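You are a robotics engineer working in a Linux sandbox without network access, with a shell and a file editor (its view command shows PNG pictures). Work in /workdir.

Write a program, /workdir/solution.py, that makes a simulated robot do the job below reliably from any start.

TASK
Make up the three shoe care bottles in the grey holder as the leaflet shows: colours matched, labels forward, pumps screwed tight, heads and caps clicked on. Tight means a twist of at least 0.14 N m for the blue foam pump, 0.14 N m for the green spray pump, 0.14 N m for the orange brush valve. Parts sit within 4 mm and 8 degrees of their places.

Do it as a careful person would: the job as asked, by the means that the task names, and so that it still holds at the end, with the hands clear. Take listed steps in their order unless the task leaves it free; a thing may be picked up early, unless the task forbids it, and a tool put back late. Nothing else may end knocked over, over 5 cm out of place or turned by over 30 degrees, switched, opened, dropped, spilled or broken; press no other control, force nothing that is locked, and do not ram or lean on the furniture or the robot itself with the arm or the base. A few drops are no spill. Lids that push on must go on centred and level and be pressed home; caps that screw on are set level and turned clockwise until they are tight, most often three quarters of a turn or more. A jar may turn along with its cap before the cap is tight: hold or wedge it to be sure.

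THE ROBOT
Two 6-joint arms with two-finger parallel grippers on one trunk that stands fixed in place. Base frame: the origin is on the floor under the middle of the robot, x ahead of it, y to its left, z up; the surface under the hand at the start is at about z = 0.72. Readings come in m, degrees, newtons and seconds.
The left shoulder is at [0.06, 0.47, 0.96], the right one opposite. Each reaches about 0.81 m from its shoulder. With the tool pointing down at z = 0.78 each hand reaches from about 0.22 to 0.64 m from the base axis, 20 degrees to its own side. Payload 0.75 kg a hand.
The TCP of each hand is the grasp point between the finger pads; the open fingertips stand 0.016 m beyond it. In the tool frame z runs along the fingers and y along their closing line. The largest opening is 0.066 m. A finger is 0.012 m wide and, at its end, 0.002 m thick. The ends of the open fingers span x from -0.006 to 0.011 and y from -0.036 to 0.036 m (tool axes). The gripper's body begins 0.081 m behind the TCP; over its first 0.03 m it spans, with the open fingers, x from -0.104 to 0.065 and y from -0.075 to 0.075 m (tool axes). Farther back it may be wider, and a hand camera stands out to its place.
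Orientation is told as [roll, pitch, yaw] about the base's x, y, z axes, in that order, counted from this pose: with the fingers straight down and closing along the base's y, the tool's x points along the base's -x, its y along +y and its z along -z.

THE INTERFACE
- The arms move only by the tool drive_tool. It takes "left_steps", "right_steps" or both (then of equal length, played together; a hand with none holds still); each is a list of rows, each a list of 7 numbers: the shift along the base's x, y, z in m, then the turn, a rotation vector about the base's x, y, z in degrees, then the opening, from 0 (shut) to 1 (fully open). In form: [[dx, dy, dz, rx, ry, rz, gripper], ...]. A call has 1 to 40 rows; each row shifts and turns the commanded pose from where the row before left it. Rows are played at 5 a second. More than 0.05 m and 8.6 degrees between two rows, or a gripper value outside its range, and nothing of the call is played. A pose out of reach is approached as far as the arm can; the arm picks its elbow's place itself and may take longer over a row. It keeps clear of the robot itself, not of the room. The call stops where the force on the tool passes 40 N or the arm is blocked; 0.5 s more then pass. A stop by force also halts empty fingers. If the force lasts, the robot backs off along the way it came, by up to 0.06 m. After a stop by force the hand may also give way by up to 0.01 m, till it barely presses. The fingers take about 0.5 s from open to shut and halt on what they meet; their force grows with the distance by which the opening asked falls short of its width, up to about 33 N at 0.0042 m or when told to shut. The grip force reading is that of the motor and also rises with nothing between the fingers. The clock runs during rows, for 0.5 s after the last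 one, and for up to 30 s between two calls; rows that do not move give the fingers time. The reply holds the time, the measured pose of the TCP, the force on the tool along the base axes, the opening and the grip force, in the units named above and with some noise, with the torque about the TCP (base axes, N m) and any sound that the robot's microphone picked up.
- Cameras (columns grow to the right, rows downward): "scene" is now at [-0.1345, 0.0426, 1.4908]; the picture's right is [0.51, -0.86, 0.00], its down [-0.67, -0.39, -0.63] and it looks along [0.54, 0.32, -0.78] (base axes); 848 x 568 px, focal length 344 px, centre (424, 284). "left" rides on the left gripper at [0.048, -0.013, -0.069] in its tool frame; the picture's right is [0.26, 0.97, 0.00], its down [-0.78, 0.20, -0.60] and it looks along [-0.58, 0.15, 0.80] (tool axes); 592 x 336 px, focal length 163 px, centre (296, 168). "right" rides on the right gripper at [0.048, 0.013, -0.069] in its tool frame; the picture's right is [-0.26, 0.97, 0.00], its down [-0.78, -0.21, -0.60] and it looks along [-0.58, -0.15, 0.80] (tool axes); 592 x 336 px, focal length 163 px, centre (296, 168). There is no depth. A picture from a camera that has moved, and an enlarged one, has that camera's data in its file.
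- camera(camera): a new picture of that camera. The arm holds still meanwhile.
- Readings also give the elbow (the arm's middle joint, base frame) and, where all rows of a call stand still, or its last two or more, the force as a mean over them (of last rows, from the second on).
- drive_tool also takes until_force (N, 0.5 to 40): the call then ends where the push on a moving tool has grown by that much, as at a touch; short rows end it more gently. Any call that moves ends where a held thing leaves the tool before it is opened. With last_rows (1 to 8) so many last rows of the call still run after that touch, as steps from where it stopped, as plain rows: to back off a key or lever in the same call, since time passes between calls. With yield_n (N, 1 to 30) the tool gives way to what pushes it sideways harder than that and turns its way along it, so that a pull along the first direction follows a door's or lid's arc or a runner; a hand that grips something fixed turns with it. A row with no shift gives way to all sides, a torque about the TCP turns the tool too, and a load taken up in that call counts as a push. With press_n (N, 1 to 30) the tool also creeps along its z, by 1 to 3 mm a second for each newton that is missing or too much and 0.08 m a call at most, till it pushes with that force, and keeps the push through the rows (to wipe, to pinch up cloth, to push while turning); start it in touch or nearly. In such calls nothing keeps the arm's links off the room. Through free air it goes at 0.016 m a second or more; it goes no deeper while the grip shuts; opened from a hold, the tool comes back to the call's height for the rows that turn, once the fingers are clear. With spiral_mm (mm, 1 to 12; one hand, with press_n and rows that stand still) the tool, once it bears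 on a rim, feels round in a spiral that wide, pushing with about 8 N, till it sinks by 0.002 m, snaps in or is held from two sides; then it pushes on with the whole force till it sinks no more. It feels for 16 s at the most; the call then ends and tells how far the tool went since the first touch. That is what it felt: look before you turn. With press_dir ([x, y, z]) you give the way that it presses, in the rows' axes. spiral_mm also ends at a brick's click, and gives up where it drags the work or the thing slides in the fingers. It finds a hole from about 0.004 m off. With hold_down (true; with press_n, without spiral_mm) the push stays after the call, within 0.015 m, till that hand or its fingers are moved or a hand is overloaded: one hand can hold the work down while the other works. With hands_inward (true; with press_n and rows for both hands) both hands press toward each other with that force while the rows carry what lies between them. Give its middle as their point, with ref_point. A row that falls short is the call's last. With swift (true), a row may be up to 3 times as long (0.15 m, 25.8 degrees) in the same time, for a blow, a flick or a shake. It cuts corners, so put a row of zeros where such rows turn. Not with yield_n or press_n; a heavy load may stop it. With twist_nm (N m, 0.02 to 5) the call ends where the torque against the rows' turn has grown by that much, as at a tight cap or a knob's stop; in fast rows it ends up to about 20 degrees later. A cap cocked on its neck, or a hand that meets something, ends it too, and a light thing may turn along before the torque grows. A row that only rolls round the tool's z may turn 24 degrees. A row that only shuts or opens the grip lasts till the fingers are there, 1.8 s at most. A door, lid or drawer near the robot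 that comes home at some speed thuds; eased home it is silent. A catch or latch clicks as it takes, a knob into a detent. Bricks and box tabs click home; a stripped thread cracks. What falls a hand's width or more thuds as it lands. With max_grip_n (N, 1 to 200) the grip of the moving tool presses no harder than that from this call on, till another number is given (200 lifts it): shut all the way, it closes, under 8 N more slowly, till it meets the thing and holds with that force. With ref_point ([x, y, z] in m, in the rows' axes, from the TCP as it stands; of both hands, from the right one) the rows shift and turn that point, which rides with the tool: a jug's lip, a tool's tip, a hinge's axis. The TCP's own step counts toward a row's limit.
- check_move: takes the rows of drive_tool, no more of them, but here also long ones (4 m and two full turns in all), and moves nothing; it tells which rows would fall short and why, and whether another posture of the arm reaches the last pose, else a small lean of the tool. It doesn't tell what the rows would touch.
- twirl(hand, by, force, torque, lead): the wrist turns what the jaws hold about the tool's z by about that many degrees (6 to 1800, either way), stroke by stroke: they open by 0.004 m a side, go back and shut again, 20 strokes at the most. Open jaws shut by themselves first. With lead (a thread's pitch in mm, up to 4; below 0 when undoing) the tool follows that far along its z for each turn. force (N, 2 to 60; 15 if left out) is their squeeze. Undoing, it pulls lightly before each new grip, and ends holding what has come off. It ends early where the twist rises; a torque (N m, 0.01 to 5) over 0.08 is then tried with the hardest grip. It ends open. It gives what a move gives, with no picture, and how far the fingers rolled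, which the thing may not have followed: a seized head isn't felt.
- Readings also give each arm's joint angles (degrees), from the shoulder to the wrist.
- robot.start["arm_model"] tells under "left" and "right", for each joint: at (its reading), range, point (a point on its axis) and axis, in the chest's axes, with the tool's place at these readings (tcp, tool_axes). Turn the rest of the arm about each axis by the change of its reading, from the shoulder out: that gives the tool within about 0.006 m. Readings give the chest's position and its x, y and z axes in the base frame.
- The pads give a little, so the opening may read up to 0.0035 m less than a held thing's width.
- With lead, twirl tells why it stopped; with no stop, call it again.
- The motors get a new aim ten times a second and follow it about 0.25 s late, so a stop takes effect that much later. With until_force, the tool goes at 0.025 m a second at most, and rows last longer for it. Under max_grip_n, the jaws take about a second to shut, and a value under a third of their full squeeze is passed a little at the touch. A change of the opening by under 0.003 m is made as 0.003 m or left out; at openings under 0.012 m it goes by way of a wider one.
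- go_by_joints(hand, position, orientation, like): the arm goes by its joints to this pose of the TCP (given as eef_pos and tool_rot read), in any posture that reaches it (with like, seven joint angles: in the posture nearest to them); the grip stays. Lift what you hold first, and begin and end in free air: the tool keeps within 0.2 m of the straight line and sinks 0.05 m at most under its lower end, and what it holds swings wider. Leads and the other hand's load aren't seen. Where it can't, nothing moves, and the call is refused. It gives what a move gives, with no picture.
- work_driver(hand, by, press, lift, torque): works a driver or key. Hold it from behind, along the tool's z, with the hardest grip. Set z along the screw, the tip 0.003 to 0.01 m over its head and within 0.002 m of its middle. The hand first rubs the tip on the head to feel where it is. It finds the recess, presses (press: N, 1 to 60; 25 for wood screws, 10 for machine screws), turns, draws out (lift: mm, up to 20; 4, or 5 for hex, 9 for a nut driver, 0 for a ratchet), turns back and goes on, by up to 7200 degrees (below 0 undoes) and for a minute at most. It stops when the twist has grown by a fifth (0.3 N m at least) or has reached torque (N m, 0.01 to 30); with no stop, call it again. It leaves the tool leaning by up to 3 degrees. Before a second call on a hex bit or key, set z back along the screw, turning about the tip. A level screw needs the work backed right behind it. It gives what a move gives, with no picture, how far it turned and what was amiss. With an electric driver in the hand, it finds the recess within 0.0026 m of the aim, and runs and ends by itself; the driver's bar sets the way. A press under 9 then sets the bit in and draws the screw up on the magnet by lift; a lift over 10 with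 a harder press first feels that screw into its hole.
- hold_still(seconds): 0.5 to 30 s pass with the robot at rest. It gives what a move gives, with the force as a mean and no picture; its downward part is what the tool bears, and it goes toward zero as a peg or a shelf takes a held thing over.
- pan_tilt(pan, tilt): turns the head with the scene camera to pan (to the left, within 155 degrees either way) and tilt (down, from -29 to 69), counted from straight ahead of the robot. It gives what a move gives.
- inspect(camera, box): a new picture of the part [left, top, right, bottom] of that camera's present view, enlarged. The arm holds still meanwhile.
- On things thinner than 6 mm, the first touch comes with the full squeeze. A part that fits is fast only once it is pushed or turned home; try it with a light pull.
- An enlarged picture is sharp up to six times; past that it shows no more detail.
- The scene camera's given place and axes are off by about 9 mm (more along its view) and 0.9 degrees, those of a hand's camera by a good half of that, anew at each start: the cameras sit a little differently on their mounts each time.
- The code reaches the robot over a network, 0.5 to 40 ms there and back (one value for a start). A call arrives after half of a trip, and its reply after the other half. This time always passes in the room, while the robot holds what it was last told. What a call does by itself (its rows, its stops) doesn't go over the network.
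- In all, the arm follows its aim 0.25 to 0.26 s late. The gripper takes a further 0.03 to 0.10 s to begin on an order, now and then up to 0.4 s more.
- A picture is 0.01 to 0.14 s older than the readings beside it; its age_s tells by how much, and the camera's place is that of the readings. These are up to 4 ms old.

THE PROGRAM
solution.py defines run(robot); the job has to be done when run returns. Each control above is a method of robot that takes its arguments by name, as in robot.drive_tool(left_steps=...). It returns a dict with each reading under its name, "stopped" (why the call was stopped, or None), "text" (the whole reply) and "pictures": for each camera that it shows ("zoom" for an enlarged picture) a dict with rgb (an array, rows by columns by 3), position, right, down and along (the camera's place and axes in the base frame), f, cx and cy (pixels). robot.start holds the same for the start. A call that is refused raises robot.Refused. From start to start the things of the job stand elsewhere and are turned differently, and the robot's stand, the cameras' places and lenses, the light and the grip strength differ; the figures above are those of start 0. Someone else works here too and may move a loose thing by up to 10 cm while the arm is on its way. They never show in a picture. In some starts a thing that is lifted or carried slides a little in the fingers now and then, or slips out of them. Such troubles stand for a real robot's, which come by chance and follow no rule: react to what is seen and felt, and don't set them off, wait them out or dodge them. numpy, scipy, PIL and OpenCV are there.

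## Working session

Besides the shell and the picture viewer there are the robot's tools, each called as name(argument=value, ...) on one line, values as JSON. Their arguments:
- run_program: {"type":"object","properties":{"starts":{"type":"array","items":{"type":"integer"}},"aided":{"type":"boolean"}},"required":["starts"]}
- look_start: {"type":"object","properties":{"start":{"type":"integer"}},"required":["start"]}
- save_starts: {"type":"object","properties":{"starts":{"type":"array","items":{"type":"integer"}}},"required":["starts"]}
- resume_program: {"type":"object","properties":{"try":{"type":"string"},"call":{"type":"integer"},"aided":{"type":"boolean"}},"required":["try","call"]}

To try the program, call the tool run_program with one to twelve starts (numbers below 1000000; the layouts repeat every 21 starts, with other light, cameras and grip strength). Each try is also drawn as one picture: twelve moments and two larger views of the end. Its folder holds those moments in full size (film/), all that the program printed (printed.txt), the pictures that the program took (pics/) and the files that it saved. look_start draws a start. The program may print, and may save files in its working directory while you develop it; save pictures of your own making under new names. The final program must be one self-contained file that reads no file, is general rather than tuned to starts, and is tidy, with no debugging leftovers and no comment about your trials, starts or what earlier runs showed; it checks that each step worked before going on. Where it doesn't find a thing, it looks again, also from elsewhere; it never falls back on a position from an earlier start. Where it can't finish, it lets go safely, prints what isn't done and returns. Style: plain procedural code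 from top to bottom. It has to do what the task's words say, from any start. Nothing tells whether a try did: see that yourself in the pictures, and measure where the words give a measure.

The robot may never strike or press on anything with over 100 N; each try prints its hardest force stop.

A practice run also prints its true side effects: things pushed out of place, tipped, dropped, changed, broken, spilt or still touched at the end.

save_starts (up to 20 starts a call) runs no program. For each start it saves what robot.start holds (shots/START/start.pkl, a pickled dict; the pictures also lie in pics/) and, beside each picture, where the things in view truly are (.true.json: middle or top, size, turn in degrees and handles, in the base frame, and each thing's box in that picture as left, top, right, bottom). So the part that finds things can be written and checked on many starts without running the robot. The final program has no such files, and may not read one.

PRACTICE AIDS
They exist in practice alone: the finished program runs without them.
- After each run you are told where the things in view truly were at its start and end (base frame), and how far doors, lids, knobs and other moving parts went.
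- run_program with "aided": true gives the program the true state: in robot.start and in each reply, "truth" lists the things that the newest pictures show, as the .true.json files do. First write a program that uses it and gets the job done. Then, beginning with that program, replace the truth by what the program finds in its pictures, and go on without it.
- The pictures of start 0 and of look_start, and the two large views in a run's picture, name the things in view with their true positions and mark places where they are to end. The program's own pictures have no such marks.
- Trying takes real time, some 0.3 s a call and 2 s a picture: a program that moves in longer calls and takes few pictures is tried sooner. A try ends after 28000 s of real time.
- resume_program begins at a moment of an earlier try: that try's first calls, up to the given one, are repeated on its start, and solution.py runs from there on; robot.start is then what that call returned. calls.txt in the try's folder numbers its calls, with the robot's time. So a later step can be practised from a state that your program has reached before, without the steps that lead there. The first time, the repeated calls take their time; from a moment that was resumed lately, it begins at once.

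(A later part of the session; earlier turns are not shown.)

run_program(starts=[10,11,12,13,14,15,16,17,18,19,21,22], aided=true)

```text
start 10: the program ran to its end; ended at 1896 s after 1181 calls; force stops 0; side effects: none; picture: runs/026_start10/film.png
truly, at the start (base frame, m): blue bottle middle [0.447, 0.095, 0.771], turned 176.0 degrees; green bottle middle [0.561, 0.245, 0.771], turned -113.0 degrees; orange bottle middle [0.454, 0.243, 0.771], turned -155.0 degrees; blue foam pump middle [0.548, -0.151, 0.737], turned 175.0 degrees; blue foam head middle [0.574, -0.24, 0.729], turned -103.0 degrees; pale blue cap middle [0.632, -0.253, 0.74], turned -34.0 degrees; green spray pump middle [0.427, -0.236, 0.737], turned 9.0 degrees; green spray button middle [0.391, 0.187, 0.729], turned -115.0 degrees; pale green cap middle [0.404, -0.107, 0.74], turned 154.0 degrees; orange brush valve middle [0.395, 0.018, 0.737], turned -176.0 degrees; orange brush head middle [0.399, 0.137, 0.731], turned -91.0 degrees; pale orange cap middle [0.491, -0.022, 0.74], turned -155.0 degrees
truly, at the end (base frame, m): blue bottle middle [0.568, 0.104, 0.777], turned -90.0 degrees; green bottle middle [0.567, 0.029, 0.777], turned -90.0 degrees; orange bottle middle [0.568, -0.045, 0.777], turned -90.0 degrees; blue foam pump middle [0.568, 0.104, 0.803], turned -159.0 degrees; pale blue cap middle [0.568, 0.104, 0.853], turned 90.0 degrees; green spray pump middle [0.567, 0.029, 0.803], turned -119.0 degrees; pale green cap middle [0.567, 0.029, 0.853], turned -177.0 degrees; orange brush valve middle [0.568, -0.045, 0.803], turned 112.0 degrees; orange brush head middle [0.568, -0.046, 0.854], turned -67.0 degrees; pale orange cap middle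 [0.568, -0.045, 0.853], turned -108.0 degrees; dryer dial middle [0.626, -0.55, 0.988], turned to 0.0 degrees (shut 0.0, open 180.0); dryer start key middle [0.632, -0.638, 0.996], slid to -0.0 (shut 0.0, open 0.004); yellow tray middle [0.505, 0.405, 0.731], turned -90.0 degrees; dryer door middle [0.63, -0.467, 0.844], turned to 0.0 degrees (shut 0.0, open 110.0)
truly, parts that move: dryer dial turns from 0 (shut) to 180 (open) degrees: 0 at the start, 0 to 0 on the way, 0 at the end; dryer start key slides from 0 (shut) to 4 (open) mm: -0 at the start, -0 to -0 on the way, -0 at the end; dryer door turns from 0 (shut) to 110 (open) degrees: 0 at the start, 0 to 0 on the way, 0 at the end; top drawer slides from 0 (shut) to 575 (open) mm: 0 at the start, 0 to 0 on the way, 0 at the end; dial turns from 0 (shut) to 355 (open) degrees: 0 at the start, 0 to 0 on the way, 0 at the end
Setback: the blue pump did not come free.
Setback: the blue head is not where it was.
Looking for the blue head again.
All three bottles are made up.

start 11: the program ran to its end; ended at 1798 s after 1136 calls; force stops 0; side effects: none; picture: runs/026_start11/film.png
truly, at the start (base frame, m): blue bottle middle [0.415, 0.106, 0.771], turned -146.0 degrees; green bottle middle [0.469, 0.193, 0.771], turned 78.0 degrees; orange bottle middle [0.398, 0.235, 0.771], turned 20.0 degrees; blue foam pump middle [0.419, -0.283, 0.737], turned -177.0 degrees; blue foam head middle [0.387, -0.121, 0.729], turned -64.0 degrees; pale blue cap middle [0.343, 0.076, 0.74], turned -18.0 degrees; green spray pump middle [0.618, -0.068, 0.736], turned -44.0 degrees; green spray button middle [0.564, -0.329, 0.729], turned 58.0 degrees; pale green cap middle [0.33, -0.019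, 0.74], turned -113.0 degrees; orange brush valve middle [0.393, -0.128, 0.744], turned 53.0 degrees; orange brush head middle [0.346, 0.142, 0.731], turned -145.0 degrees; pale orange cap middle [0.43, -0.046, 0.74], turned -89.0 degrees; dryer door middle [0.58, -0.467, 0.844], turned to 0.0 degrees (shut 0.0, open 110.0); dryer dial middle [0.576, -0.55, 0.988], turned to 0.0 degrees (shut 0.0, open 180.0); neutral polish lid middle [0.618, -0.151, 0.74], turned -79.0 degrees; neutral polish tin middle [0.618, -0.151, 0.731], turned -79.0 degrees
truly, at the end (base frame, m): blue bottle middle [0.517, 0.105, 0.777], turned -90.0 degrees; green bottle middle [0.519, 0.029, 0.777], turned -90.0 degrees; orange bottle middle [0.519, -0.044, 0.777], turned -90.0 degrees; blue foam pump middle [0.517, 0.105, 0.803], turned -134.0 degrees; pale blue cap middle [0.517, 0.105, 0.853], turned 59.0 degrees; green spray pump middle [0.519, 0.029, 0.803], turned -123.0 degrees; pale green cap middle [0.519, 0.029, 0.853], turned -50.0 degrees; orange brush valve middle [0.519, -0.044, 0.803], turned 119.0 degrees; orange brush head middle [0.519, -0.044, 0.854], turned -83.0 degrees; pale orange cap middle [0.519, -0.044, 0.853], turned -101.0 degrees; dryer dial middle [0.576, -0.55, 0.988], turned to 0.0 degrees (shut 0.0, open 180.0); dryer start key middle [0.582, -0.638, 0.996], slid to -0.0 (shut 0.0, open 0.004); dryer door middle [0.58, -0.467, 0.844], turned to -0.0 degrees (shut 0.0, open 110.0); yellow tray middle [0.455, 0.405, 0.731], turned -90.0 degrees
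truly, parts that move: dryer door turns from 0 (shut) to 110 (open) degrees: 0 at the start, 0 to 0 on the way, -0 at the end; dryer dial turns from 0 (shut) to 180 (open) degrees: 0 at the start, 0 to 0 on the way, 0 at the end; dryer start key slides from 0 (shut) to 4 (open) mm: -0 at the start, -0 to -0 on the way, -0 at the end; top drawer slides from 0 (shut) to 575 (open) mm: 0 at the start, 0 to 0 on the way, 0 at the end; second drawer slides from 0 (shut) to 575 (open) mm: 0 at the start, 0 to 0 on the way, 0 at the end; dial turns from 0 (shut) to 355 (open) degrees: 0 at the start, 0 to 0 on the way, 0 at the end
All three bottles are made up.

start 12: the program ran to its end; ended at 1760 s after 1100 calls; force stops 0; side effects: none; picture: runs/026_start12/film.png
truly, at the start (base frame, m): blue bottle middle [0.455, -0.052, 0.771], turned 168.0 degrees; green bottle middle [0.538, 0.219, 0.771], turned 117.0 degrees; orange bottle middle [0.451, 0.178, 0.771], turned 19.0 degrees; blue foam pump middle [0.568, 0.113, 0.734], turned -160.0 degrees; blue foam head middle [0.375, -0.005, 0.729], turned 120.0 degrees; pale blue cap middle [0.361, 0.177, 0.74], turned 8.0 degrees; green spray pump middle [0.375, 0.059, 0.737], turned -95.0 degrees; green spray button middle [0.399, -0.103, 0.729], turned -93.0 degrees; pale green cap middle [0.537, -0.278, 0.74], turned -45.0 degrees; orange brush valve middle [0.337, -0.134, 0.737], turned -43.0 degrees; orange brush head middle [0.505, -0.134, 0.731], turned 174.0 degrees; pale orange cap middle [0.449, 0.089, 0.74], turned -56.0 degrees; neutral polish lid middle [0.62, -0.15, 0.74], turned -80.0 degrees; neutral polish tin middle [0.62, -0.15, 0.731], turned -80.0 degrees; yellow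 tray middle [0.455, 0.405, 0.731], turned -90.0 degrees; dryer door middle [0.58, -0.467, 0.844], turned to 0.0 degrees (shut 0.0, open 110.0)
truly, at the end (base frame, m): blue bottle middle [0.519, 0.104, 0.777], turned -90.0 degrees; green bottle middle [0.517, 0.03, 0.777], turned -90.0 degrees; orange bottle middle [0.518, -0.045, 0.777], turned -90.0 degrees; blue foam pump middle [0.519, 0.104, 0.803], turned 87.0 degrees; pale blue cap middle [0.519, 0.104, 0.853], turned 98.0 degrees; green spray pump middle [0.517, 0.03, 0.803], turned 125.0 degrees; pale green cap middle [0.517, 0.03, 0.853], turned -45.0 degrees; orange brush valve middle [0.518, -0.045, 0.803], turned 180.0 degrees; orange brush head middle [0.518, -0.044, 0.854], turned -110.0 degrees; pale orange cap middle [0.518, -0.045, 0.853], turned -117.0 degrees; dryer dial middle [0.576, -0.55, 0.988], turned to 0.0 degrees (shut 0.0, open 180.0); dryer start key middle [0.582, -0.638, 0.996], slid to -0.0 (shut 0.0, open 0.004); dryer door middle [0.58, -0.467, 0.844], turned to 0.0 degrees (shut 0.0, open 110.0); yellow tray middle [0.455, 0.405, 0.731], turned -90.0 degrees
truly, parts that move: dryer door turns from 0 (shut) to 110 (open) degrees: 0 at the start, 0 to 0 on the way, 0 at the end; dryer dial turns from 0 (shut) to 180 (open) degrees: 0 at the start, 0 to 0 on the way, 0 at the end; dryer start key slides from 0 (shut) to 4 (open) mm: -0 at the start, -0 to -0 on the way, -0 at the end; dial turns from 0 (shut) to 355 (open) degrees: 0 at the start, 0 to 0 on the way, 0 at the end; top drawer slides from 0 (shut) to 575 (open) mm: 0 at the start, 0 to 0 on the way, 0 at the end
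Setback: the green pump is not where it was.
Looking for the green pump again.
All three bottles are made up.

start 13: the program ran to its end; ended at 2476 s after 1716 calls; force stops 0; side effects: none; picture: runs/026_start13/film.png
truly, at the start (base frame, m): blue bottle middle [0.306, -0.041, 0.771], turned -123.0 degrees; green bottle middle [0.491, 0.185, 0.771], turned 169.0 degrees; orange bottle middle [0.381, 0.101, 0.771], turned -120.0 degrees; blue foam pump middle [0.329, 0.075, 0.736], turned 4.0 degrees; blue foam head middle [0.387, -0.166, 0.729], turned -90.0 degrees; pale blue cap middle [0.372, 0.027, 0.74], turned 91.0 degrees; green spray pump middle [0.337, -0.316, 0.737], turned 141.0 degrees; green spray button middle [0.473, -0.304, 0.729], turned 34.0 degrees; pale green cap middle [0.297, 0.043, 0.74], turned 55.0 degrees; orange brush valve middle [0.332, -0.114, 0.737], turned 174.0 degrees; orange brush head middle [0.393, 0.195, 0.731], turned -70.0 degrees; pale orange cap middle [0.295, 0.117, 0.74], turned -176.0 degrees; dryer door middle [0.53, -0.517, 0.844], turned to 0.0 degrees (shut 0.0, open 110.0); neutral polish lid middle [0.57, -0.2, 0.74], turned -80.0 degrees; dryer dial middle [0.526, -0.6, 0.988], turned to 0.0 degrees (shut 0.0, open 180.0); neutral polish tin middle [0.57, -0.2, 0.731], turned -80.0 degrees
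truly, at the end (base frame, m): blue bottle middle [0.468, 0.055, 0.777], turned -91.0 degrees; green bottle middle [0.469, -0.02, 0.777], turned -90.0 degrees; orange bottle middle [0.467, -0.095, 0.777], turned -90.0 degrees; blue foam pump middle [0.468, 0.055, 0.803], turned -24.0 degrees; blue foam head middle [0.468, 0.055, 0.852], turned -3.0 degrees; pale blue cap middle [0.372, 0.027, 0.74], turned 91.0 degrees; green spray pump middle [0.469, -0.02, 0.803], turned -165.0 degrees; green spray button middle [0.329, 0.02, 0.729], turned -127.0 degrees; pale green cap middle [0.297, 0.043, 0.74], turned 55.0 degrees; orange brush valve middle [0.467, -0.095, 0.803], turned 164.0 degrees; orange brush head middle [0.467, -0.095, 0.854], turned -147.0 degrees; pale orange cap middle [0.295, 0.117, 0.74], turned -176.0 degrees; dryer dial middle [0.526, -0.6, 0.988], turned to 0.0 degrees (shut 0.0, open 180.0); dryer door middle [0.53, -0.517, 0.844], turned to 0.0 degrees (shut 0.0, open 110.0); dryer start key middle [0.532, -0.688, 0.996], slid to -0.0 (shut 0.0, open 0.004); yellow tray middle [0.405, 0.355, 0.731], turned -90.0 degrees
truly, parts that move: dryer door turns from 0 (shut) to 110 (open) degrees: 0 at the start, 0 to 0 on the way, 0 at the end; dryer dial turns from 0 (shut) to 180 (open) degrees: 0 at the start, 0 to 0 on the way, 0 at the end; dryer start key slides from 0 (shut) to 4 (open) mm: -0 at the start, -0 to -0 on the way, -0 at the end; top drawer slides from 0 (shut) to 575 (open) mm: 0 at the start, 0 to 0 on the way, 0 at the end; dial turns from 0 (shut) to 355 (open) degrees: 0 at the start, 0 to 0 on the way, 0 at the end
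Setback: the green head slipped out of the fingers.
Looking for the green head again.
Setback: the green head would not go home.
Setback: the green head would not go home.
Setback: the green head would not go home.
Setback: the green head would not go home.
Setback: the green head would not go home.
Setback: the green head would not go home.
Setback: the green head would not go home.
Setback: the green head would not go home.
Not done: green head, blue cap, green cap, orange cap.

start 14: the program ran to its end; ended at 1732 s after 1091 calls; force stops 0; side effects: none; picture: runs/026_start14/film.png
truly, at the start (base frame, m): blue bottle middle [0.408, 0.221, 0.771], turned 164.0 degrees; green bottle middle [0.57, 0.233, 0.771], turned 52.0 degrees; orange bottle middle [0.483, 0.156, 0.771], turned -50.0 degrees; blue foam pump middle [0.529, -0.154, 0.737], turned -5.0 degrees; blue foam head middle [0.482, -0.277, 0.729], turned -180.0 degrees; pale blue cap middle [0.413, 0.146, 0.74], turned 4.0 degrees; green spray pump middle [0.468, 0.0, 0.741], turned -155.0 degrees; green spray button middle [0.381, 0.016, 0.729], turned 81.0 degrees; pale green cap middle [0.55, -0.326, 0.74], turned -47.0 degrees; orange brush valve middle [0.418, -0.101, 0.736], turned -93.0 degrees; orange brush head middle [0.45, 0.034, 0.731], turned 54.0 degrees; pale orange cap middle [0.368, -0.141, 0.74], turned 66.0 degrees; yellow tray middle [0.505, 0.405, 0.731], turned -90.0 degrees
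truly, at the end (base frame, m): blue bottle middle [0.568, 0.105, 0.777], turned -90.0 degrees; green bottle middle [0.568, 0.03, 0.777], turned -90.0 degrees; orange bottle middle [0.567, -0.046, 0.777], turned -90.0 degrees; blue foam pump middle [0.568, 0.105, 0.803], turned 113.0 degrees; pale blue cap middle [0.568, 0.105, 0.853], turned 62.0 degrees; green spray pump middle [0.568, 0.03, 0.803], turned -103.0 degrees; pale green cap middle [0.568, 0.03, 0.853], turned -46.0 degrees; orange brush valve middle [0.567, -0.046, 0.803], turned -63.0 degrees; orange brush head middle [0.567, -0.046, 0.854], turned 40.0 degrees; pale orange cap middle [0.567, -0.046, 0.853], turned 126.0 degrees; dryer dial middle [0.626, -0.55, 0.988], turned to 0.0 degrees (shut 0.0, open 180.0); dryer start key middle [0.632, -0.638, 0.996], slid to -0.0 (shut 0.0, open 0.004); yellow tray middle [0.505, 0.405, 0.731], turned -90.0 degrees; dryer door middle [0.63, -0.467, 0.844], turned to 0.0 degrees (shut 0.0, open 110.0)
truly, parts that move: dryer dial turns from 0 (shut) to 180 (open) degrees: 0 at the start, 0 to 0 on the way, 0 at the end; dryer start key slides from 0 (shut) to 4 (open) mm: -0 at the start, -0 to -0 on the way, -0 at the end; dryer door turns from 0 (shut) to 110 (open) degrees: 0 at the start, 0 to 0 on the way, 0 at the end; top drawer slides from 0 (shut) to 575 (open) mm: 0 at the start, 0 to 0 on the way, 0 at the end; dial turns from 0 (shut) to 355 (open) degrees: 0 at the start, 0 to 0 on the way, 0 at the end
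All three bottles are made up.

start 15: the program ran to its end; ended at 2159 s after 1538 calls; force stops 0; side effects: none; picture: runs/026_start15/film.png
truly, at the start (base frame, m): blue bottle middle [0.383, 0.268, 0.771], turned -173.0 degrees; green bottle middle [0.337, 0.185, 0.771], turned -148.0 degrees; orange bottle middle [0.462, 0.309, 0.771], turned -30.0 degrees; blue foam pump middle [0.488, 0.008, 0.765], turned 85.0 degrees; blue foam head middle [0.479, -0.083, 0.729], turned -167.0 degrees; pale blue cap middle [0.365, 0.025, 0.74], turned -179.0 degrees; green spray pump middle [0.385, 0.119, 0.737], turned 34.0 degrees; green spray button middle [0.289, 0.1, 0.729], turned 149.0 degrees; pale green cap middle [0.373, -0.064, 0.74], turned -62.0 degrees; orange brush valve middle [0.4, -0.214, 0.737], turned -51.0 degrees; orange brush head middle [0.317, 0.312, 0.731], turned 45.0 degrees; pale orange cap middle [0.533, 0.3, 0.74], turned -29.0 degrees; neutral polish lid middle [0.57, -0.1, 0.74], turned -80.0 degrees; yellow tray middle [0.405, 0.455, 0.731], turned -90.0 degrees; neutral polish tin middle [0.57, -0.1, 0.731], turned -80.0 degrees; dryer door middle [0.53, -0.417, 0.844], turned to 0.0 degrees (shut 0.0, open 110.0)
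truly, at the end (base frame, m): blue bottle middle [0.469, 0.155, 0.777], turned -90.0 degrees; green bottle middle [0.468, 0.079, 0.777], turned -90.0 degrees; orange bottle middle [0.468, 0.005, 0.777], turned -90.0 degrees; blue foam pump middle [0.469, 0.155, 0.803], turned -17.0 degrees; pale blue cap middle [0.469, 0.155, 0.853], turned -179.0 degrees; green spray pump middle [0.468, 0.079, 0.803], turned -178.0 degrees; pale green cap middle [0.468, 0.079, 0.853], turned -1.0 degrees; orange brush valve middle [0.468, 0.005, 0.803], turned -148.0 degrees; pale orange cap middle [0.468, 0.005, 0.853], turned -104.0 degrees; dryer dial middle [0.526, -0.5, 0.988], turned to 0.0 degrees (shut 0.0, open 180.0); dryer start key middle [0.532, -0.588, 0.996], slid to -0.0 (shut 0.0, open 0.004); dryer door middle [0.53, -0.417, 0.844], turned to 0.0 degrees (shut 0.0, open 110.0); yellow tray middle [0.405, 0.455, 0.731], turned -90.0 degrees; sponge middle [0.58, 0.52, 0.736]; care set leaflet middle [0.724, -0.433, 1.163], turned -111.0 degrees
truly, parts that move: dryer door turns from 0 (shut) to 110 (open) degrees: 0 at the start, 0 to 0 on the way, 0 at the end; dryer dial turns from 0 (shut) to 180 (open) degrees: 0 at the start, 0 to 0 on the way, 0 at the end; dryer start key slides from 0 (shut) to 4 (open) mm: -0 at the start, -0 to -0 on the way, -0 at the end; dial turns from 0 (shut) to 355 (open) degrees: 0 at the start, 0 to 0 on the way, 0 at the end; top drawer slides from 0 (shut) to 575 (open) mm: 0 at the start, 0 to 0 on the way, 0 at the end; second drawer slides from 0 (shut) to 575 (open) mm: 0 at the start, 0 to 0 on the way, 0 at the end
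Setback: the green bottle would not go home.
All three bottles are made up.

start 16: the program ran to its end; ended at 1559 s after 986 calls; force stops 0; side effects: none; picture: runs/026_start16/film.png
truly, at the start (base frame, m): blue bottle middle [0.338, 0.305, 0.771], turned 91.0 degrees; green bottle middle [0.333, 0.171, 0.771], turned -90.0 degrees; orange bottle middle [0.499, 0.302, 0.771], turned -165.0 degrees; blue foam pump middle [0.542, 0.042, 0.742], turned -102.0 degrees; blue foam head middle [0.284, -0.24, 0.729], turned -38.0 degrees; pale blue cap middle [0.281, 0.055, 0.74], turned 143.0 degrees; green spray pump middle [0.36, 0.1, 0.737], turned -105.0 degrees; green spray button middle [0.345, 0.235, 0.729], turned -8.0 degrees; pale green cap middle [0.388, -0.266, 0.74], turned 26.0 degrees; orange brush valve middle [0.52, -0.189, 0.737], turned 0.0 degrees; orange brush head middle [0.384, -0.066, 0.731], turned -60.0 degrees; pale orange cap middle [0.37, 0.007, 0.74], turned -66.0 degrees; neutral polish lid middle [0.57, -0.1, 0.74], turned -80.0 degrees; neutral polish tin middle [0.57, -0.1, 0.731], turned -80.0 degrees; yellow tray middle [0.405, 0.455, 0.731], turned -90.0 degrees; black polish lid middle [0.66, -0.13, 0.74], turned -110.0 degrees
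truly, at the end (base frame, m): blue bottle middle [0.467, 0.155, 0.777], turned -90.0 degrees; green bottle middle [0.467, 0.08, 0.777], turned -90.0 degrees; orange bottle middle [0.468, 0.005, 0.777], turned -90.0 degrees; blue foam pump middle [0.467, 0.155, 0.803], turned 63.0 degrees; pale blue cap middle [0.467, 0.155, 0.853], turned -173.0 degrees; green spray pump middle [0.467, 0.08, 0.803], turned -165.0 degrees; pale green cap middle [0.467, 0.08, 0.853], turned -12.0 degrees; orange brush valve middle [0.468, 0.005, 0.803], turned -118.0 degrees; pale orange cap middle [0.468, 0.005, 0.853], turned -80.0 degrees; dryer dial middle [0.526, -0.5, 0.988], turned to 0.0 degrees (shut 0.0, open 180.0); dryer start key middle [0.532, -0.588, 0.996], slid to -0.0 (shut 0.0, open 0.004); dryer door middle [0.53, -0.417, 0.844], turned to 0.0 degrees (shut 0.0, open 110.0); yellow tray middle [0.405, 0.455, 0.731], turned -90.0 degrees; sponge middle [0.58, 0.52, 0.736]
truly, parts that move: dryer dial turns from 0 (shut) to 180 (open) degrees: 0 at the start, 0 to 0 on the way, 0 at the end; dryer start key slides from 0 (shut) to 4 (open) mm: -0 at the start, -0 to -0 on the way, -0 at the end; dryer door turns from 0 (shut) to 110 (open) degrees: 0 at the start, 0 to 0 on the way, 0 at the end; top drawer slides from 0 (shut) to 575 (open) mm: 0 at the start, 0 to 0 on the way, 0 at the end; dial turns from 0 (shut) to 355 (open) degrees: 0 at the start, 0 to 0 on the way, 0 at the end
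Setback: the blue cap is not where it was.
Looking for the blue cap again.
All three bottles are made up.

start 17: the program ran to its end; ended at 1872 s after 1206 calls; force stops 0; side effects: none; picture: runs/026_start17/film.png
truly, at the start (base frame, m): blue bottle middle [0.302, 0.27, 0.771], turned 90.0 degrees; green bottle middle [0.513, 0.483, 0.771], turned 29.0 degrees; orange bottle middle [0.37, 0.465, 0.771], turned -15.0 degrees; blue foam pump middle [0.33, 0.282, 0.736], turned -168.0 degrees; blue foam head middle [0.365, 0.35, 0.729], turned -32.0 degrees; pale blue cap middle [0.287, 0.34, 0.74], turned -96.0 degrees; green spray pump middle [0.451, 0.012, 0.737], turned 13.0 degrees; green spray button middle [0.381, 0.52, 0.729], turned -151.0 degrees; pale green cap middle [0.322, 0.207, 0.74], turned 162.0 degrees; orange brush valve middle [0.569, 0.253, 0.741], turned 161.0 degrees; orange brush head middle [0.47, -0.049, 0.731], turned -147.0 degrees; pale orange cap middle [0.382, -0.06, 0.74], turned 141.0 degrees; dryer door middle [0.53, -0.217, 0.844], turned to 0.0 degrees (shut 0.0, open 110.0); neutral polish lid middle [0.57, 0.1, 0.74], turned -80.0 degrees
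truly, at the end (base frame, m): blue bottle middle [0.468, 0.356, 0.777], turned -90.0 degrees; green bottle middle [0.468, 0.28, 0.777], turned -90.0 degrees; orange bottle middle [0.469, 0.205, 0.777], turned -90.0 degrees; blue foam pump middle [0.468, 0.356, 0.803], turned 59.0 degrees; pale blue cap middle [0.468, 0.356, 0.853], turned -38.0 degrees; green spray pump middle [0.468, 0.28, 0.803], turned -133.0 degrees; pale green cap middle [0.468, 0.28, 0.853], turned -64.0 degrees; orange brush valve middle [0.469, 0.205, 0.803], turned 161.0 degrees; pale orange cap middle [0.469, 0.205, 0.853], turned 109.0 degrees; dryer start key middle [0.532, -0.388, 0.996], slid to -0.0 (shut 0.0, open 0.004); dryer dial middle [0.526, -0.3, 0.988], turned to 0.0 degrees (shut 0.0, open 180.0); yellow tray middle [0.405, 0.655, 0.731], turned -90.0 degrees; dryer door middle [0.53, -0.217, 0.844], turned to 0.0 degrees (shut 0.0, open 110.0)
truly, parts that move: dryer door turns from 0 (shut) to 110 (open) degrees: 0 at the start, 0 to 0 on the way, 0 at the end; dryer start key slides from 0 (shut) to 4 (open) mm: -0 at the start, -0 to -0 on the way, -0 at the end; dryer dial turns from 0 (shut) to 180 (open) degrees: 0 at the start, 0 to 0 on the way, 0 at the end; top drawer slides from 0 (shut) to 575 (open) mm: 0 at the start, 0 to 0 on the way, 0 at the end; dial turns from 0 (shut) to 355 (open) degrees: 0 at the start, 0 to 0 on the way, 0 at the end
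Looking for the orange head again.
All three bottles are made up.

start 18: the program ran to its end; ended at 1920 s after 1304 calls; force stops 0; side effects: none; picture: runs/026_start18/film.png
truly, at the start (base frame, m): blue bottle middle [0.334, 0.178, 0.771], turned 8.0 degrees; green bottle middle [0.439, 0.276, 0.771], turned -157.0 degrees; orange bottle middle [0.333, 0.245, 0.771], turned -73.0 degrees; blue foam pump middle [0.391, -0.231, 0.737], turned -62.0 degrees; blue foam head middle [0.287, 0.063, 0.729], turned -22.0 degrees; pale blue cap middle [0.366, 0.008, 0.74], turned 157.0 degrees; green spray pump middle [0.531, -0.004, 0.741], turned -8.0 degrees; green spray button middle [0.38, -0.058, 0.729], turned -88.0 degrees; pale green cap middle [0.465, -0.216, 0.74], turned -21.0 degrees; orange brush valve middle [0.399, 0.112, 0.736], turned -14.0 degrees; orange brush head middle [0.391, 0.138, 0.731], turned 69.0 degrees; pale orange cap middle [0.356, 0.079, 0.74], turned 52.0 degrees; yellow tray middle [0.405, 0.455, 0.731], turned -90.0 degrees; neutral polish lid middle [0.57, -0.1, 0.74], turned -80.0 degrees; spare plastic tub middle [0.66, 0.34, 0.751], turned -87.0 degrees; grey cloth middle [0.657, 0.108, 0.722], its own corners [[0.522, 0.232, 0.722], [0.531, -0.017, 0.724], [0.783, -0.011, 0.722], [0.774, 0.239, 0.722]], 100% lying open
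truly, at the end (base frame, m): blue bottle middle [0.468, 0.155, 0.777], turned -90.0 degrees; green bottle middle [0.468, 0.08, 0.777], turned -90.0 degrees; orange bottle middle [0.467, 0.006, 0.777], turned -90.0 degrees; blue foam pump middle [0.468, 0.155, 0.803], turned -147.0 degrees; pale blue cap middle [0.468, 0.155, 0.853], turned 159.0 degrees; green spray pump middle [0.468, 0.08, 0.803], turned -155.0 degrees; pale green cap middle [0.468, 0.08, 0.853], turned -40.0 degrees; orange brush valve middle [0.467, 0.006, 0.803], turned 64.0 degrees; pale orange cap middle [0.467, 0.006, 0.853], turned -96.0 degrees; dryer dial middle [0.526, -0.5, 0.988], turned to 0.0 degrees (shut 0.0, open 180.0); dryer start key middle [0.532, -0.588, 0.996], slid to -0.0 (shut 0.0, open 0.004); dryer door middle [0.53, -0.417, 0.844], turned to 0.0 degrees (shut 0.0, open 110.0); yellow tray middle [0.405, 0.455, 0.731], turned -90.0 degrees; sponge middle [0.58, 0.52, 0.736]
truly, parts that move: dryer door turns from 0 (shut) to 110 (open) degrees: 0 at the start, 0 to 0 on the way, 0 at the end; dryer dial turns from 0 (shut) to 180 (open) degrees: 0 at the start, 0 to 0 on the way, 0 at the end; dryer start key slides from 0 (shut) to 4 (open) mm: -0 at the start, -0 to -0 on the way, -0 at the end; top drawer slides from 0 (shut) to 575 (open) mm: 0 at the start, 0 to 0 on the way, 0 at the end; dial turns from 0 (shut) to 355 (open) degrees: 0 at the start, 0 to 0 on the way, 0 at the end
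All three bottles are made up.

start 19: the program ran to its end; ended at 1563 s after 964 calls; force stops 0; side effects: none; picture: runs/026_start19/film.png
truly, at the start (base frame, m): blue bottle middle [0.336, 0.157, 0.771], turned -179.0 degrees; green bottle middle [0.343, 0.079, 0.771], turned -82.0 degrees; orange bottle middle [0.319, -0.081, 0.771], turned -23.0 degrees; blue foam pump middle [0.376, -0.363, 0.737], turned 125.0 degrees; blue foam head middle [0.38, -0.056, 0.729], turned 166.0 degrees; pale blue cap middle [0.502, -0.321, 0.74], turned -134.0 degrees; green spray pump middle [0.4, -0.125, 0.737], turned 104.0 degrees; green spray button middle [0.524, 0.152, 0.729], turned 91.0 degrees; pale green cap middle [0.437, -0.331, 0.74], turned 78.0 degrees; orange brush valve middle [0.476, -0.185, 0.737], turned 88.0 degrees; orange brush head middle [0.47, 0.202, 0.731], turned -49.0 degrees; pale orange cap middle [0.365, -0.002, 0.74], turned 174.0 degrees; dryer door middle [0.53, -0.517, 0.844], turned to 0.0 degrees (shut 0.0, open 110.0); dryer dial middle [0.526, -0.6, 0.988], turned to 0.0 degrees (shut 0.0, open 180.0); dryer start key middle [0.532, -0.688, 0.996], slid to -0.0 (shut 0.0, open 0.004); care set leaflet middle [0.724, -0.524, 1.163], turned -111.0 degrees
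truly, at the end (base frame, m): blue bottle middle [0.467, 0.055, 0.777], turned -90.0 degrees; green bottle middle [0.468, -0.021, 0.777], turned -90.0 degrees; orange bottle middle [0.467, -0.094, 0.777], turned -90.0 degrees; blue foam pump middle [0.467, 0.055, 0.803], turned -149.0 degrees; pale blue cap middle [0.467, 0.055, 0.853], turned -29.0 degrees; green spray pump middle [0.468, -0.021, 0.803], turned -172.0 degrees; pale green cap middle [0.468, -0.021, 0.853], turned -167.0 degrees; orange brush valve middle [0.467, -0.094, 0.803], turned 135.0 degrees; orange brush head middle [0.467, -0.095, 0.854], turned -22.0 degrees; pale orange cap middle [0.467, -0.094, 0.853], turned 152.0 degrees; dryer dial middle [0.526, -0.6, 0.988], turned to 0.0 degrees (shut 0.0, open 180.0); dryer door middle [0.53, -0.517, 0.844], turned to 0.0 degrees (shut 0.0, open 110.0); dryer start key middle [0.532, -0.688, 0.996], slid to -0.0 (shut 0.0, open 0.004); yellow tray middle [0.405, 0.355, 0.731], turned -90.0 degrees; sponge middle [0.58, 0.42, 0.736]; care set leaflet middle [0.724, -0.524, 1.163], turned -111.0 degrees
truly, parts that move: dryer door turns from 0 (shut) to 110 (open) degrees: 0 at the start, 0 to 0 on the way, 0 at the end; dryer dial turns from 0 (shut) to 180 (open) degrees: 0 at the start, 0 to 0 on the way, 0 at the end; dryer start key slides from 0 (shut) to 4 (open) mm: -0 at the start, -0 to -0 on the way, -0 at the end; top drawer slides from 0 (shut) to 575 (open) mm: 0 at the start, 0 to 0 on the way, 0 at the end; dial turns from 0 (shut) to 355 (open) degrees: 0 at the start, 0 to 0 on the way, 0 at the end
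Setback: the orange head is not where it was.
Looking for the orange head again.
All three bottles are made up.

start 21: the program ran to its end; ended at 1745 s after 1145 calls; force stops 0; side effects: none; picture: runs/026_start21/film.png
truly, at the start (base frame, m): blue bottle middle [0.395, 0.286, 0.771], turned -48.0 degrees; green bottle middle [0.41, 0.47, 0.771], turned 89.0 degrees; orange bottle middle [0.316, 0.395, 0.771], turned 174.0 degrees; blue foam pump middle [0.45, 0.334, 0.776], turned 164.0 degrees; blue foam head middle [0.511, 0.002, 0.729], turned 158.0 degrees; pale blue cap middle [0.412, -0.103, 0.74], turned -171.0 degrees; green spray pump middle [0.412, -0.007, 0.737], turned -43.0 degrees; green spray button middle [0.304, 0.278, 0.729], turned 141.0 degrees; pale green cap middle [0.338, 0.188, 0.74], turned 95.0 degrees; orange brush valve middle [0.398, 0.182, 0.737], turned 57.0 degrees; orange brush head middle [0.349, 0.102, 0.731], turned -7.0 degrees; pale orange cap middle [0.437, 0.123, 0.74], turned -10.0 degrees; yellow tray middle [0.405, 0.655, 0.731], turned -90.0 degrees; dryer door middle [0.53, -0.217, 0.844], turned to 0.0 degrees (shut 0.0, open 110.0); neutral polish lid middle [0.57, 0.1, 0.74], turned -80.0 degrees; neutral polish tin middle [0.57, 0.1, 0.731], turned -80.0 degrees
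truly, at the end (base frame, m): blue bottle middle [0.468, 0.354, 0.777], turned -90.0 degrees; green bottle middle [0.468, 0.279, 0.777], turned -90.0 degrees; orange bottle middle [0.468, 0.204, 0.777], turned -90.0 degrees; blue foam pump middle [0.468, 0.354, 0.803], turned -106.0 degrees; pale blue cap middle [0.468, 0.354, 0.853], turned -63.0 degrees; green spray pump middle [0.468, 0.279, 0.803], turned -131.0 degrees; pale green cap middle [0.468, 0.279, 0.853], turned -128.0 degrees; orange brush valve middle [0.468, 0.204, 0.803], turned -150.0 degrees; pale orange cap middle [0.468, 0.204, 0.853], turned 29.0 degrees; dryer start key middle [0.532, -0.388, 0.996], slid to -0.0 (shut 0.0, open 0.004); dryer dial middle [0.526, -0.3, 0.988], turned to 0.0 degrees (shut 0.0, open 180.0); yellow tray middle [0.405, 0.655, 0.731], turned -90.0 degrees; dryer door middle [0.53, -0.217, 0.844], turned to 0.0 degrees (shut 0.0, open 110.0)
truly, parts that move: dryer door turns from 0 (shut) to 110 (open) degrees: 0 at the start, 0 to 0 on the way, 0 at the end; dryer start key slides from 0 (shut) to 4 (open) mm: -0 at the start, -0 to -0 on the way, -0 at the end; dryer dial turns from 0 (shut) to 180 (open) degrees: 0 at the start, 0 to 0 on the way, 0 at the end; top drawer slides from 0 (shut) to 575 (open) mm: 0 at the start, 0 to 0 on the way, 0 at the end; dial turns from 0 (shut) to 355 (open) degrees: 0 at the start, 0 to 0 on the way, 0 at the end
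Setback: the blue head is not where it was.
Looking for the blue head again.
All three bottles are made up.

start 22: the program ran to its end; ended at 1760 s after 1093 calls; force stops 0; side effects: none; picture: runs/026_start22/film.png
truly, at the start (base frame, m): blue bottle middle [0.312, -0.006, 0.771], turned 137.0 degrees; green bottle middle [0.328, 0.149, 0.771], turned 166.0 degrees; orange bottle middle [0.421, 0.154, 0.771], turned 18.0 degrees; blue foam pump middle [0.343, -0.189, 0.737], turned 162.0 degrees; blue foam head middle [0.393, -0.103, 0.729], turned 95.0 degrees; pale blue cap middle [0.315, -0.11, 0.74], turned -72.0 degrees; green spray pump middle [0.526, 0.023, 0.737], turned 167.0 degrees; green spray button middle [0.387, -0.047, 0.729], turned 37.0 degrees; pale green cap middle [0.444, -0.17, 0.74], turned 66.0 degrees; orange brush valve middle [0.558, -0.06, 0.74], turned -24.0 degrees; orange brush head middle [0.447, -0.329, 0.731], turned -60.0 degrees; pale orange cap middle [0.319, -0.369, 0.74], turned 140.0 degrees; yellow tray middle [0.405, 0.355, 0.731], turned -90.0 degrees; neutral polish lid middle [0.57, -0.2, 0.74], turned -80.0 degrees; neutral polish tin middle [0.57, -0.2, 0.731], turned -80.0 degrees; dryer door middle [0.53, -0.517, 0.844], turned to 0.0 degrees (shut 0.0, open 110.0)
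truly, at the end (base frame, m): blue bottle middle [0.468, 0.054, 0.777], turned -90.0 degrees; green bottle middle [0.467, -0.021, 0.777], turned -90.0 degrees; orange bottle middle [0.467, -0.096, 0.777], turned -90.0 degrees; blue foam pump middle [0.468, 0.054, 0.803], turned -115.0 degrees; pale blue cap middle [0.468, 0.054, 0.853], turned -101.0 degrees; green spray pump middle [0.467, -0.021, 0.803], turned 153.0 degrees; pale green cap middle [0.467, -0.021, 0.853], turned 21.0 degrees; orange brush valve middle [0.467, -0.096, 0.803], turned 170.0 degrees; orange brush head middle [0.467, -0.096, 0.854], turned 0.0 degrees; pale orange cap middle [0.467, -0.096, 0.853], turned -63.0 degrees; dryer dial middle [0.526, -0.6, 0.988], turned to 0.0 degrees (shut 0.0, open 180.0); dryer door middle [0.53, -0.517, 0.844], turned to 0.0 degrees (shut 0.0, open 110.0); dryer start key middle [0.532, -0.688, 0.996], slid to -0.0 (shut 0.0, open 0.004); yellow tray middle [0.405, 0.355, 0.731], turned -90.0 degrees; sponge middle [0.58, 0.42, 0.736]; care set leaflet middle [0.72, -0.538, 1.163], turned -107.0 degrees
truly, parts that move: dryer door turns from 0 (shut) to 110 (open) degrees: 0 at the start, 0 to 0 on the way, 0 at the end; dryer dial turns from 0 (shut) to 180 (open) degrees: 0 at the start, 0 to 0 on the way, 0 at the end; dryer start key slides from 0 (shut) to 4 (open) mm: -0 at the start, -0 to -0 on the way, -0 at the end; top drawer slides from 0 (shut) to 575 (open) mm: 0 at the start, 0 to 0 on the way, 0 at the end; second drawer slides from 0 (shut) to 575 (open) mm: 0 at the start, 0 to 0 on the way, 0 at the end; dial turns from 0 (shut) to 355 (open) degrees: 0 at the start, 0 to 0 on the way, 0 at the end
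Setback: the green bottle slipped out of the fingers.
Looking for the green bottle again.
All three bottles are made up.
```

```bash
cd /workdir; cp -r src src_v3; grep -nE "TROUBLE|PLAN|line up|lowered|SEATED|TRUTH (lifted|hover|lined|placed|put)|in hand|room|CHECKPOINT" runs/026_start13/log.txt | awk -F: '$1>0' | sed -n '/PLAN green head/,$p' | cut -c1-200 | head -120
```

```text
1037:PLAN green head right cost 4.1 relay pinch w 20.6 lean 56 55 t 1138.3
1041:room 6.6 6.6 opening 39.6
1045:room 6.6 6.6 opening 39.6
1057:in hand [2.7 3.5 0.4 -8.5 0.8 12.2] 0.5961538461538461 52.0
1058:TRUTH lifted gH[-0.4 -1.1 -1] true[-31 -320 48] yaw36.0 tilt4 mine tilt14.6
1060:TROUBLE the green head slipped out of the fingers
1074:CHECKPOINT 733 stock
1075:PLAN orange head left cost 1.6 final  w 20.6 lean 40 40 t 1170.4
1079:room 5.3 5.3 opening 41.1
1083:room 5.3 5.3 opening 41.1
1095:in hand [-0.3 0.5 0.1 0 -0 -0] 1.0 19.0
1096:TRUTH lifted oH[-1.4 1.5 0] true[-75 214 51] yaw-71.0 tilt0 mine tilt0.2
1105:TRUTH hover oH[-0.4 -0.4 0.6] true[0 -76 165] yaw-146.0 tilt0 mine tilt0.1
1106:CHECKPOINT 749 hover orange head
1119:line up 0.58 14.6 1.05 True
1120:TRUTH lined oH[-0.4 -0.5 -0.4] true[0 -74 149] yaw-146.0 tilt1 mine tilt1.0
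1124:lowered 3 1.33 8.3 0.68 True
1142:SEATED orange head True 0.93 0.05 1.8 0.13
1143:TRUTH placed oH[0.2 0.2 1.9] true[-1 -75 134] yaw-147.0 tilt1 mine tilt0.2
1153:CHECKPOINT 780 stock
1155:PLAN green head right cost 3.8 relay pinch w 20.6 lean 46 40 t 1244.0
1163:room 5.6 7.4 opening 41.1
1167:room 5.6 6.2 opening 41.1
1179:in hand [1.5 0.5 -0.6 -1.8 1.8 1.5] 0.971830985915493 142.0
1180:TRUTH lifted gH[2.1 -1.8 -2.5] true[-24 -354 43] yaw155.0 tilt89 mine tilt89.3
1191:TRUTH hover gH[1.8 -1.3 -0.7] true[-28 -410 40] yaw56.0 tilt178 mine tilt1.7
1203:TRUTH put gH[0.4 -1.3 -0.1] true[-24 -408 9] yaw56.0 tilt180 mine tilt0.0
1213:CHECKPOINT 828 stock
1214:PLAN green head right cost 1.0 final  w 20.6 lean 20 20 t 1330.8
1218:room 6.0 6.0 opening 41.1
1222:room 6.0 6.0 opening 41.1
1234:in hand [0.2 0.3 0.6 -0.2 0.6 -0.5] 1.0 67.0
1235:TRUTH lifted gH[0.4 -1.5 -0] true[-25 -408 48] yaw56.0 tilt179 mine tilt0.8
1244:TRUTH hover gH[0.6 -0.3 1.5] true[-1 1 163] yaw26.0 tilt180 mine tilt0.7
1245:CHECKPOINT 848 hover green head
1252:line up 0.71 14.6 0.07 True
1257:line up 0.38 14.7 0.15 True
1258:TRUTH lined gH[0.7 0.2 0.6] true[0 0 146] yaw26.0 tilt179 mine tilt0.1
1262:lowered 3 1.7 13.2 1.31 True
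1278:line up 0.59 16.8 0.71 True
1279:TRUTH lined gH[0.4 0 0.7] true[1 0 148] yaw26.0 tilt178 mine tilt0.6
1283:lowered 3 3.75 12.9 0.78 True
1301:line up 0.52 15.9 0.34 True
1302:TRUTH lined gH[0.2 -0.4 0.7] true[1 0 147] yaw26.0 tilt179 mine tilt0.2
1306:lowered 3 1.11 13.0 1.18 True
1326:line up 0.61 17.6 0.33 True
1327:TRUTH lined gH[-0.2 -0.3 0.4] true[1 0 149] yaw27.0 tilt179 mine tilt0.4
1331:lowered 3 3.58 13.0 1.06 True
1335:TROUBLE the green head would not go home
1346:TRUTH hover gH[0 -0.9 0.7] true[-99 -335 38] yaw101.0 tilt178 mine tilt0.1
1358:TRUTH put gH[0.6 -1.5 -0] true[-99 -333 9] yaw101.0 tilt180 mine tilt0.0
1368:CHECKPOINT 937 stock
1369:PLAN green head right cost 1.0 final  w 20.6 lean 20 20 t 1476.1
1373:room 6.0 6.0 opening 41.1
1377:room 6.0 6.0 opening 41.1
1391:in hand [-0.1 0.3 0.7 0.1 -0.5 0.3] 1.0 72.0
1392:TRUTH lifted gH[0.1 -0.6 -0.2] true[-99 -334 50] yaw102.0 tilt180 mine tilt0.3
1401:TRUTH hover gH[-0.3 -0.2 1.1] true[0 1 164] yaw56.0 tilt180 mine tilt0.4
1402:CHECKPOINT 958 hover green head
1411:line up 0.63 14.7 0.68 True
1412:TRUTH lined gH[0.2 0.1 0.6] true[1 0 146] yaw56.0 tilt180 mine tilt0.7
1416:lowered 3 2.59 12.6 1.76 True
1430:line up 0.35 15.4 0.38 True
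1431:TRUTH lined gH[-0.1 0.5 0.3] true[1 0 147] yaw56.0 tilt179 mine tilt0.3
1435:lowered 3 1.56 12.5 1.64 True
1443:line up 0.7 15.3 0.18 True
1448:line up 0.19 16.2 0.18 True
1449:TRUTH lined gH[-0.3 0.5 0.1] true[1 0 148] yaw56.0 tilt180 mine tilt0.2
1453:lowered 3 2.09 12.4 1.16 True
1473:line up 0.24 14.9 0.16 True
1474:TRUTH lined gH[-0.4 -0.2 0.9] true[1 1 146] yaw56.0 tilt180 mine tilt0.2
1478:lowered 3 2.98 12.4 1.44 True
1482:TROUBLE the green head would not go home
1495:TRUTH hover gH[-0.1 -1 -0.1] true[-99 -333 40] yaw101.0 tilt179 mine tilt0.1
1507:TRUTH put gH[0.8 -0.7 -0] true[-100 -333 9] yaw101.0 tilt180 mine tilt0.0
1518:CHECKPOINT 1044 stock
1519:PLAN green head right cost 1.0 final  w 20.6 lean 20 20 t 1627.5
1523:room 6.0 6.0 opening 41.1
1527:room 6.0 6.0 opening 41.1
1539:in hand [-0.6 0.3 0 0 -0.4 0.2] 1.0 70.0
1540:TRUTH lifted gH[0.4 -1.3 0.2] true[-100 -332 50] yaw101.0 tilt180 mine tilt0.3
1549:TRUTH hover gH[0 -0 1] true[0 2 165] yaw-11.0 tilt180 mine tilt0.1
1550:CHECKPOINT 1064 hover green head
1561:line up 0.43 13.7 0.79 True
1562:TRUTH lined gH[0.5 -0.5 0.5] true[0 1 145] yaw-10.0 tilt180 mine tilt0.9
1566:lowered 3 1.8 13.1 1.32 True
1574:line up 0.28 15.0 0.35 True
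1575:TRUTH lined gH[0.6 -0.3 0.6] true[0 1 146] yaw-10.0 tilt179 mine tilt0.4
1579:lowered 3 1.36 13.1 1.26 True
1597:line up 0.37 14.7 0.3 True
1598:TRUTH lined gH[-0.1 0.2 1.3] true[1 1 145] yaw-10.0 tilt179 mine tilt0.4
1602:lowered 3 1.76 13.1 1.04 True
1624:line up 0.64 15.2 0.51 True
1625:TRUTH lined gH[0.3 0.5 0.8] true[0 0 146] yaw-14.0 tilt179 mine tilt0.5
1629:lowered 3 1.3 13.1 1.38 True
1633:TROUBLE the green head would not go home
1643:TRUTH hover gH[0.8 -0.7 -0.2] true[-101 -110 39] yaw-45.0 tilt179 mine tilt0.3
1655:TRUTH put
1665:CHECKPOINT 1143 stock
1666:PLAN green head right cost 1.3 final  w 20.6 lean 30 30 t 1763.8
1670:room 5.6 5.6 opening 41.1
1674:room 5.6 5.6 opening 41.1
1686:in hand [-0.5 0.2 0.7 0.1 1.2 0.3] 0.8888888888888888 36.0
1687:TRUTH lifted gH[1 -1 -1.1] true[-99 -107 49] yaw-45.0 tilt179 mine tilt1.1
1695:TRUTH hover gH[-0.8 0.3 0.6] true[4 -1 161] yaw75.0 tilt179 mine tilt0.5
1696:CHECKPOINT 1160 hover green head
1703:line up 0.88 15.2 0.36 True
1714:line up 0.6 15.2 0.44 True
1715:TRUTH lined gH[-0.2 0.4 1] true[1 0 146] yaw75.0 tilt178 mine tilt0.5
1719:lowered 3 1.48 12.9 1.27 True
1729:line up 1.29 15.7 0.28 True
1736:line up 0.87 15.5 0.03 True
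1745:line up 1.53 15.4 0.14 True
1750:line up 0.87 14.7 0.29 True
1751:TRUTH lined gH[-0.7 -0.3 0.5] true[2 1 146] yaw74.0 tilt179 mine tilt0.3
1755:lowered 3 2.82 12.9 1.43 True
1775:line up 1.72 13.9 0.44 True
1782:line up 0.56 15.0 0.22 True
1783:TRUTH lined gH[0 -0.3 0.7] true[1 1 146] yaw73.0 tilt179 mine tilt0.3
1787:lowered 3 2.54 13.0 1.39 True
```

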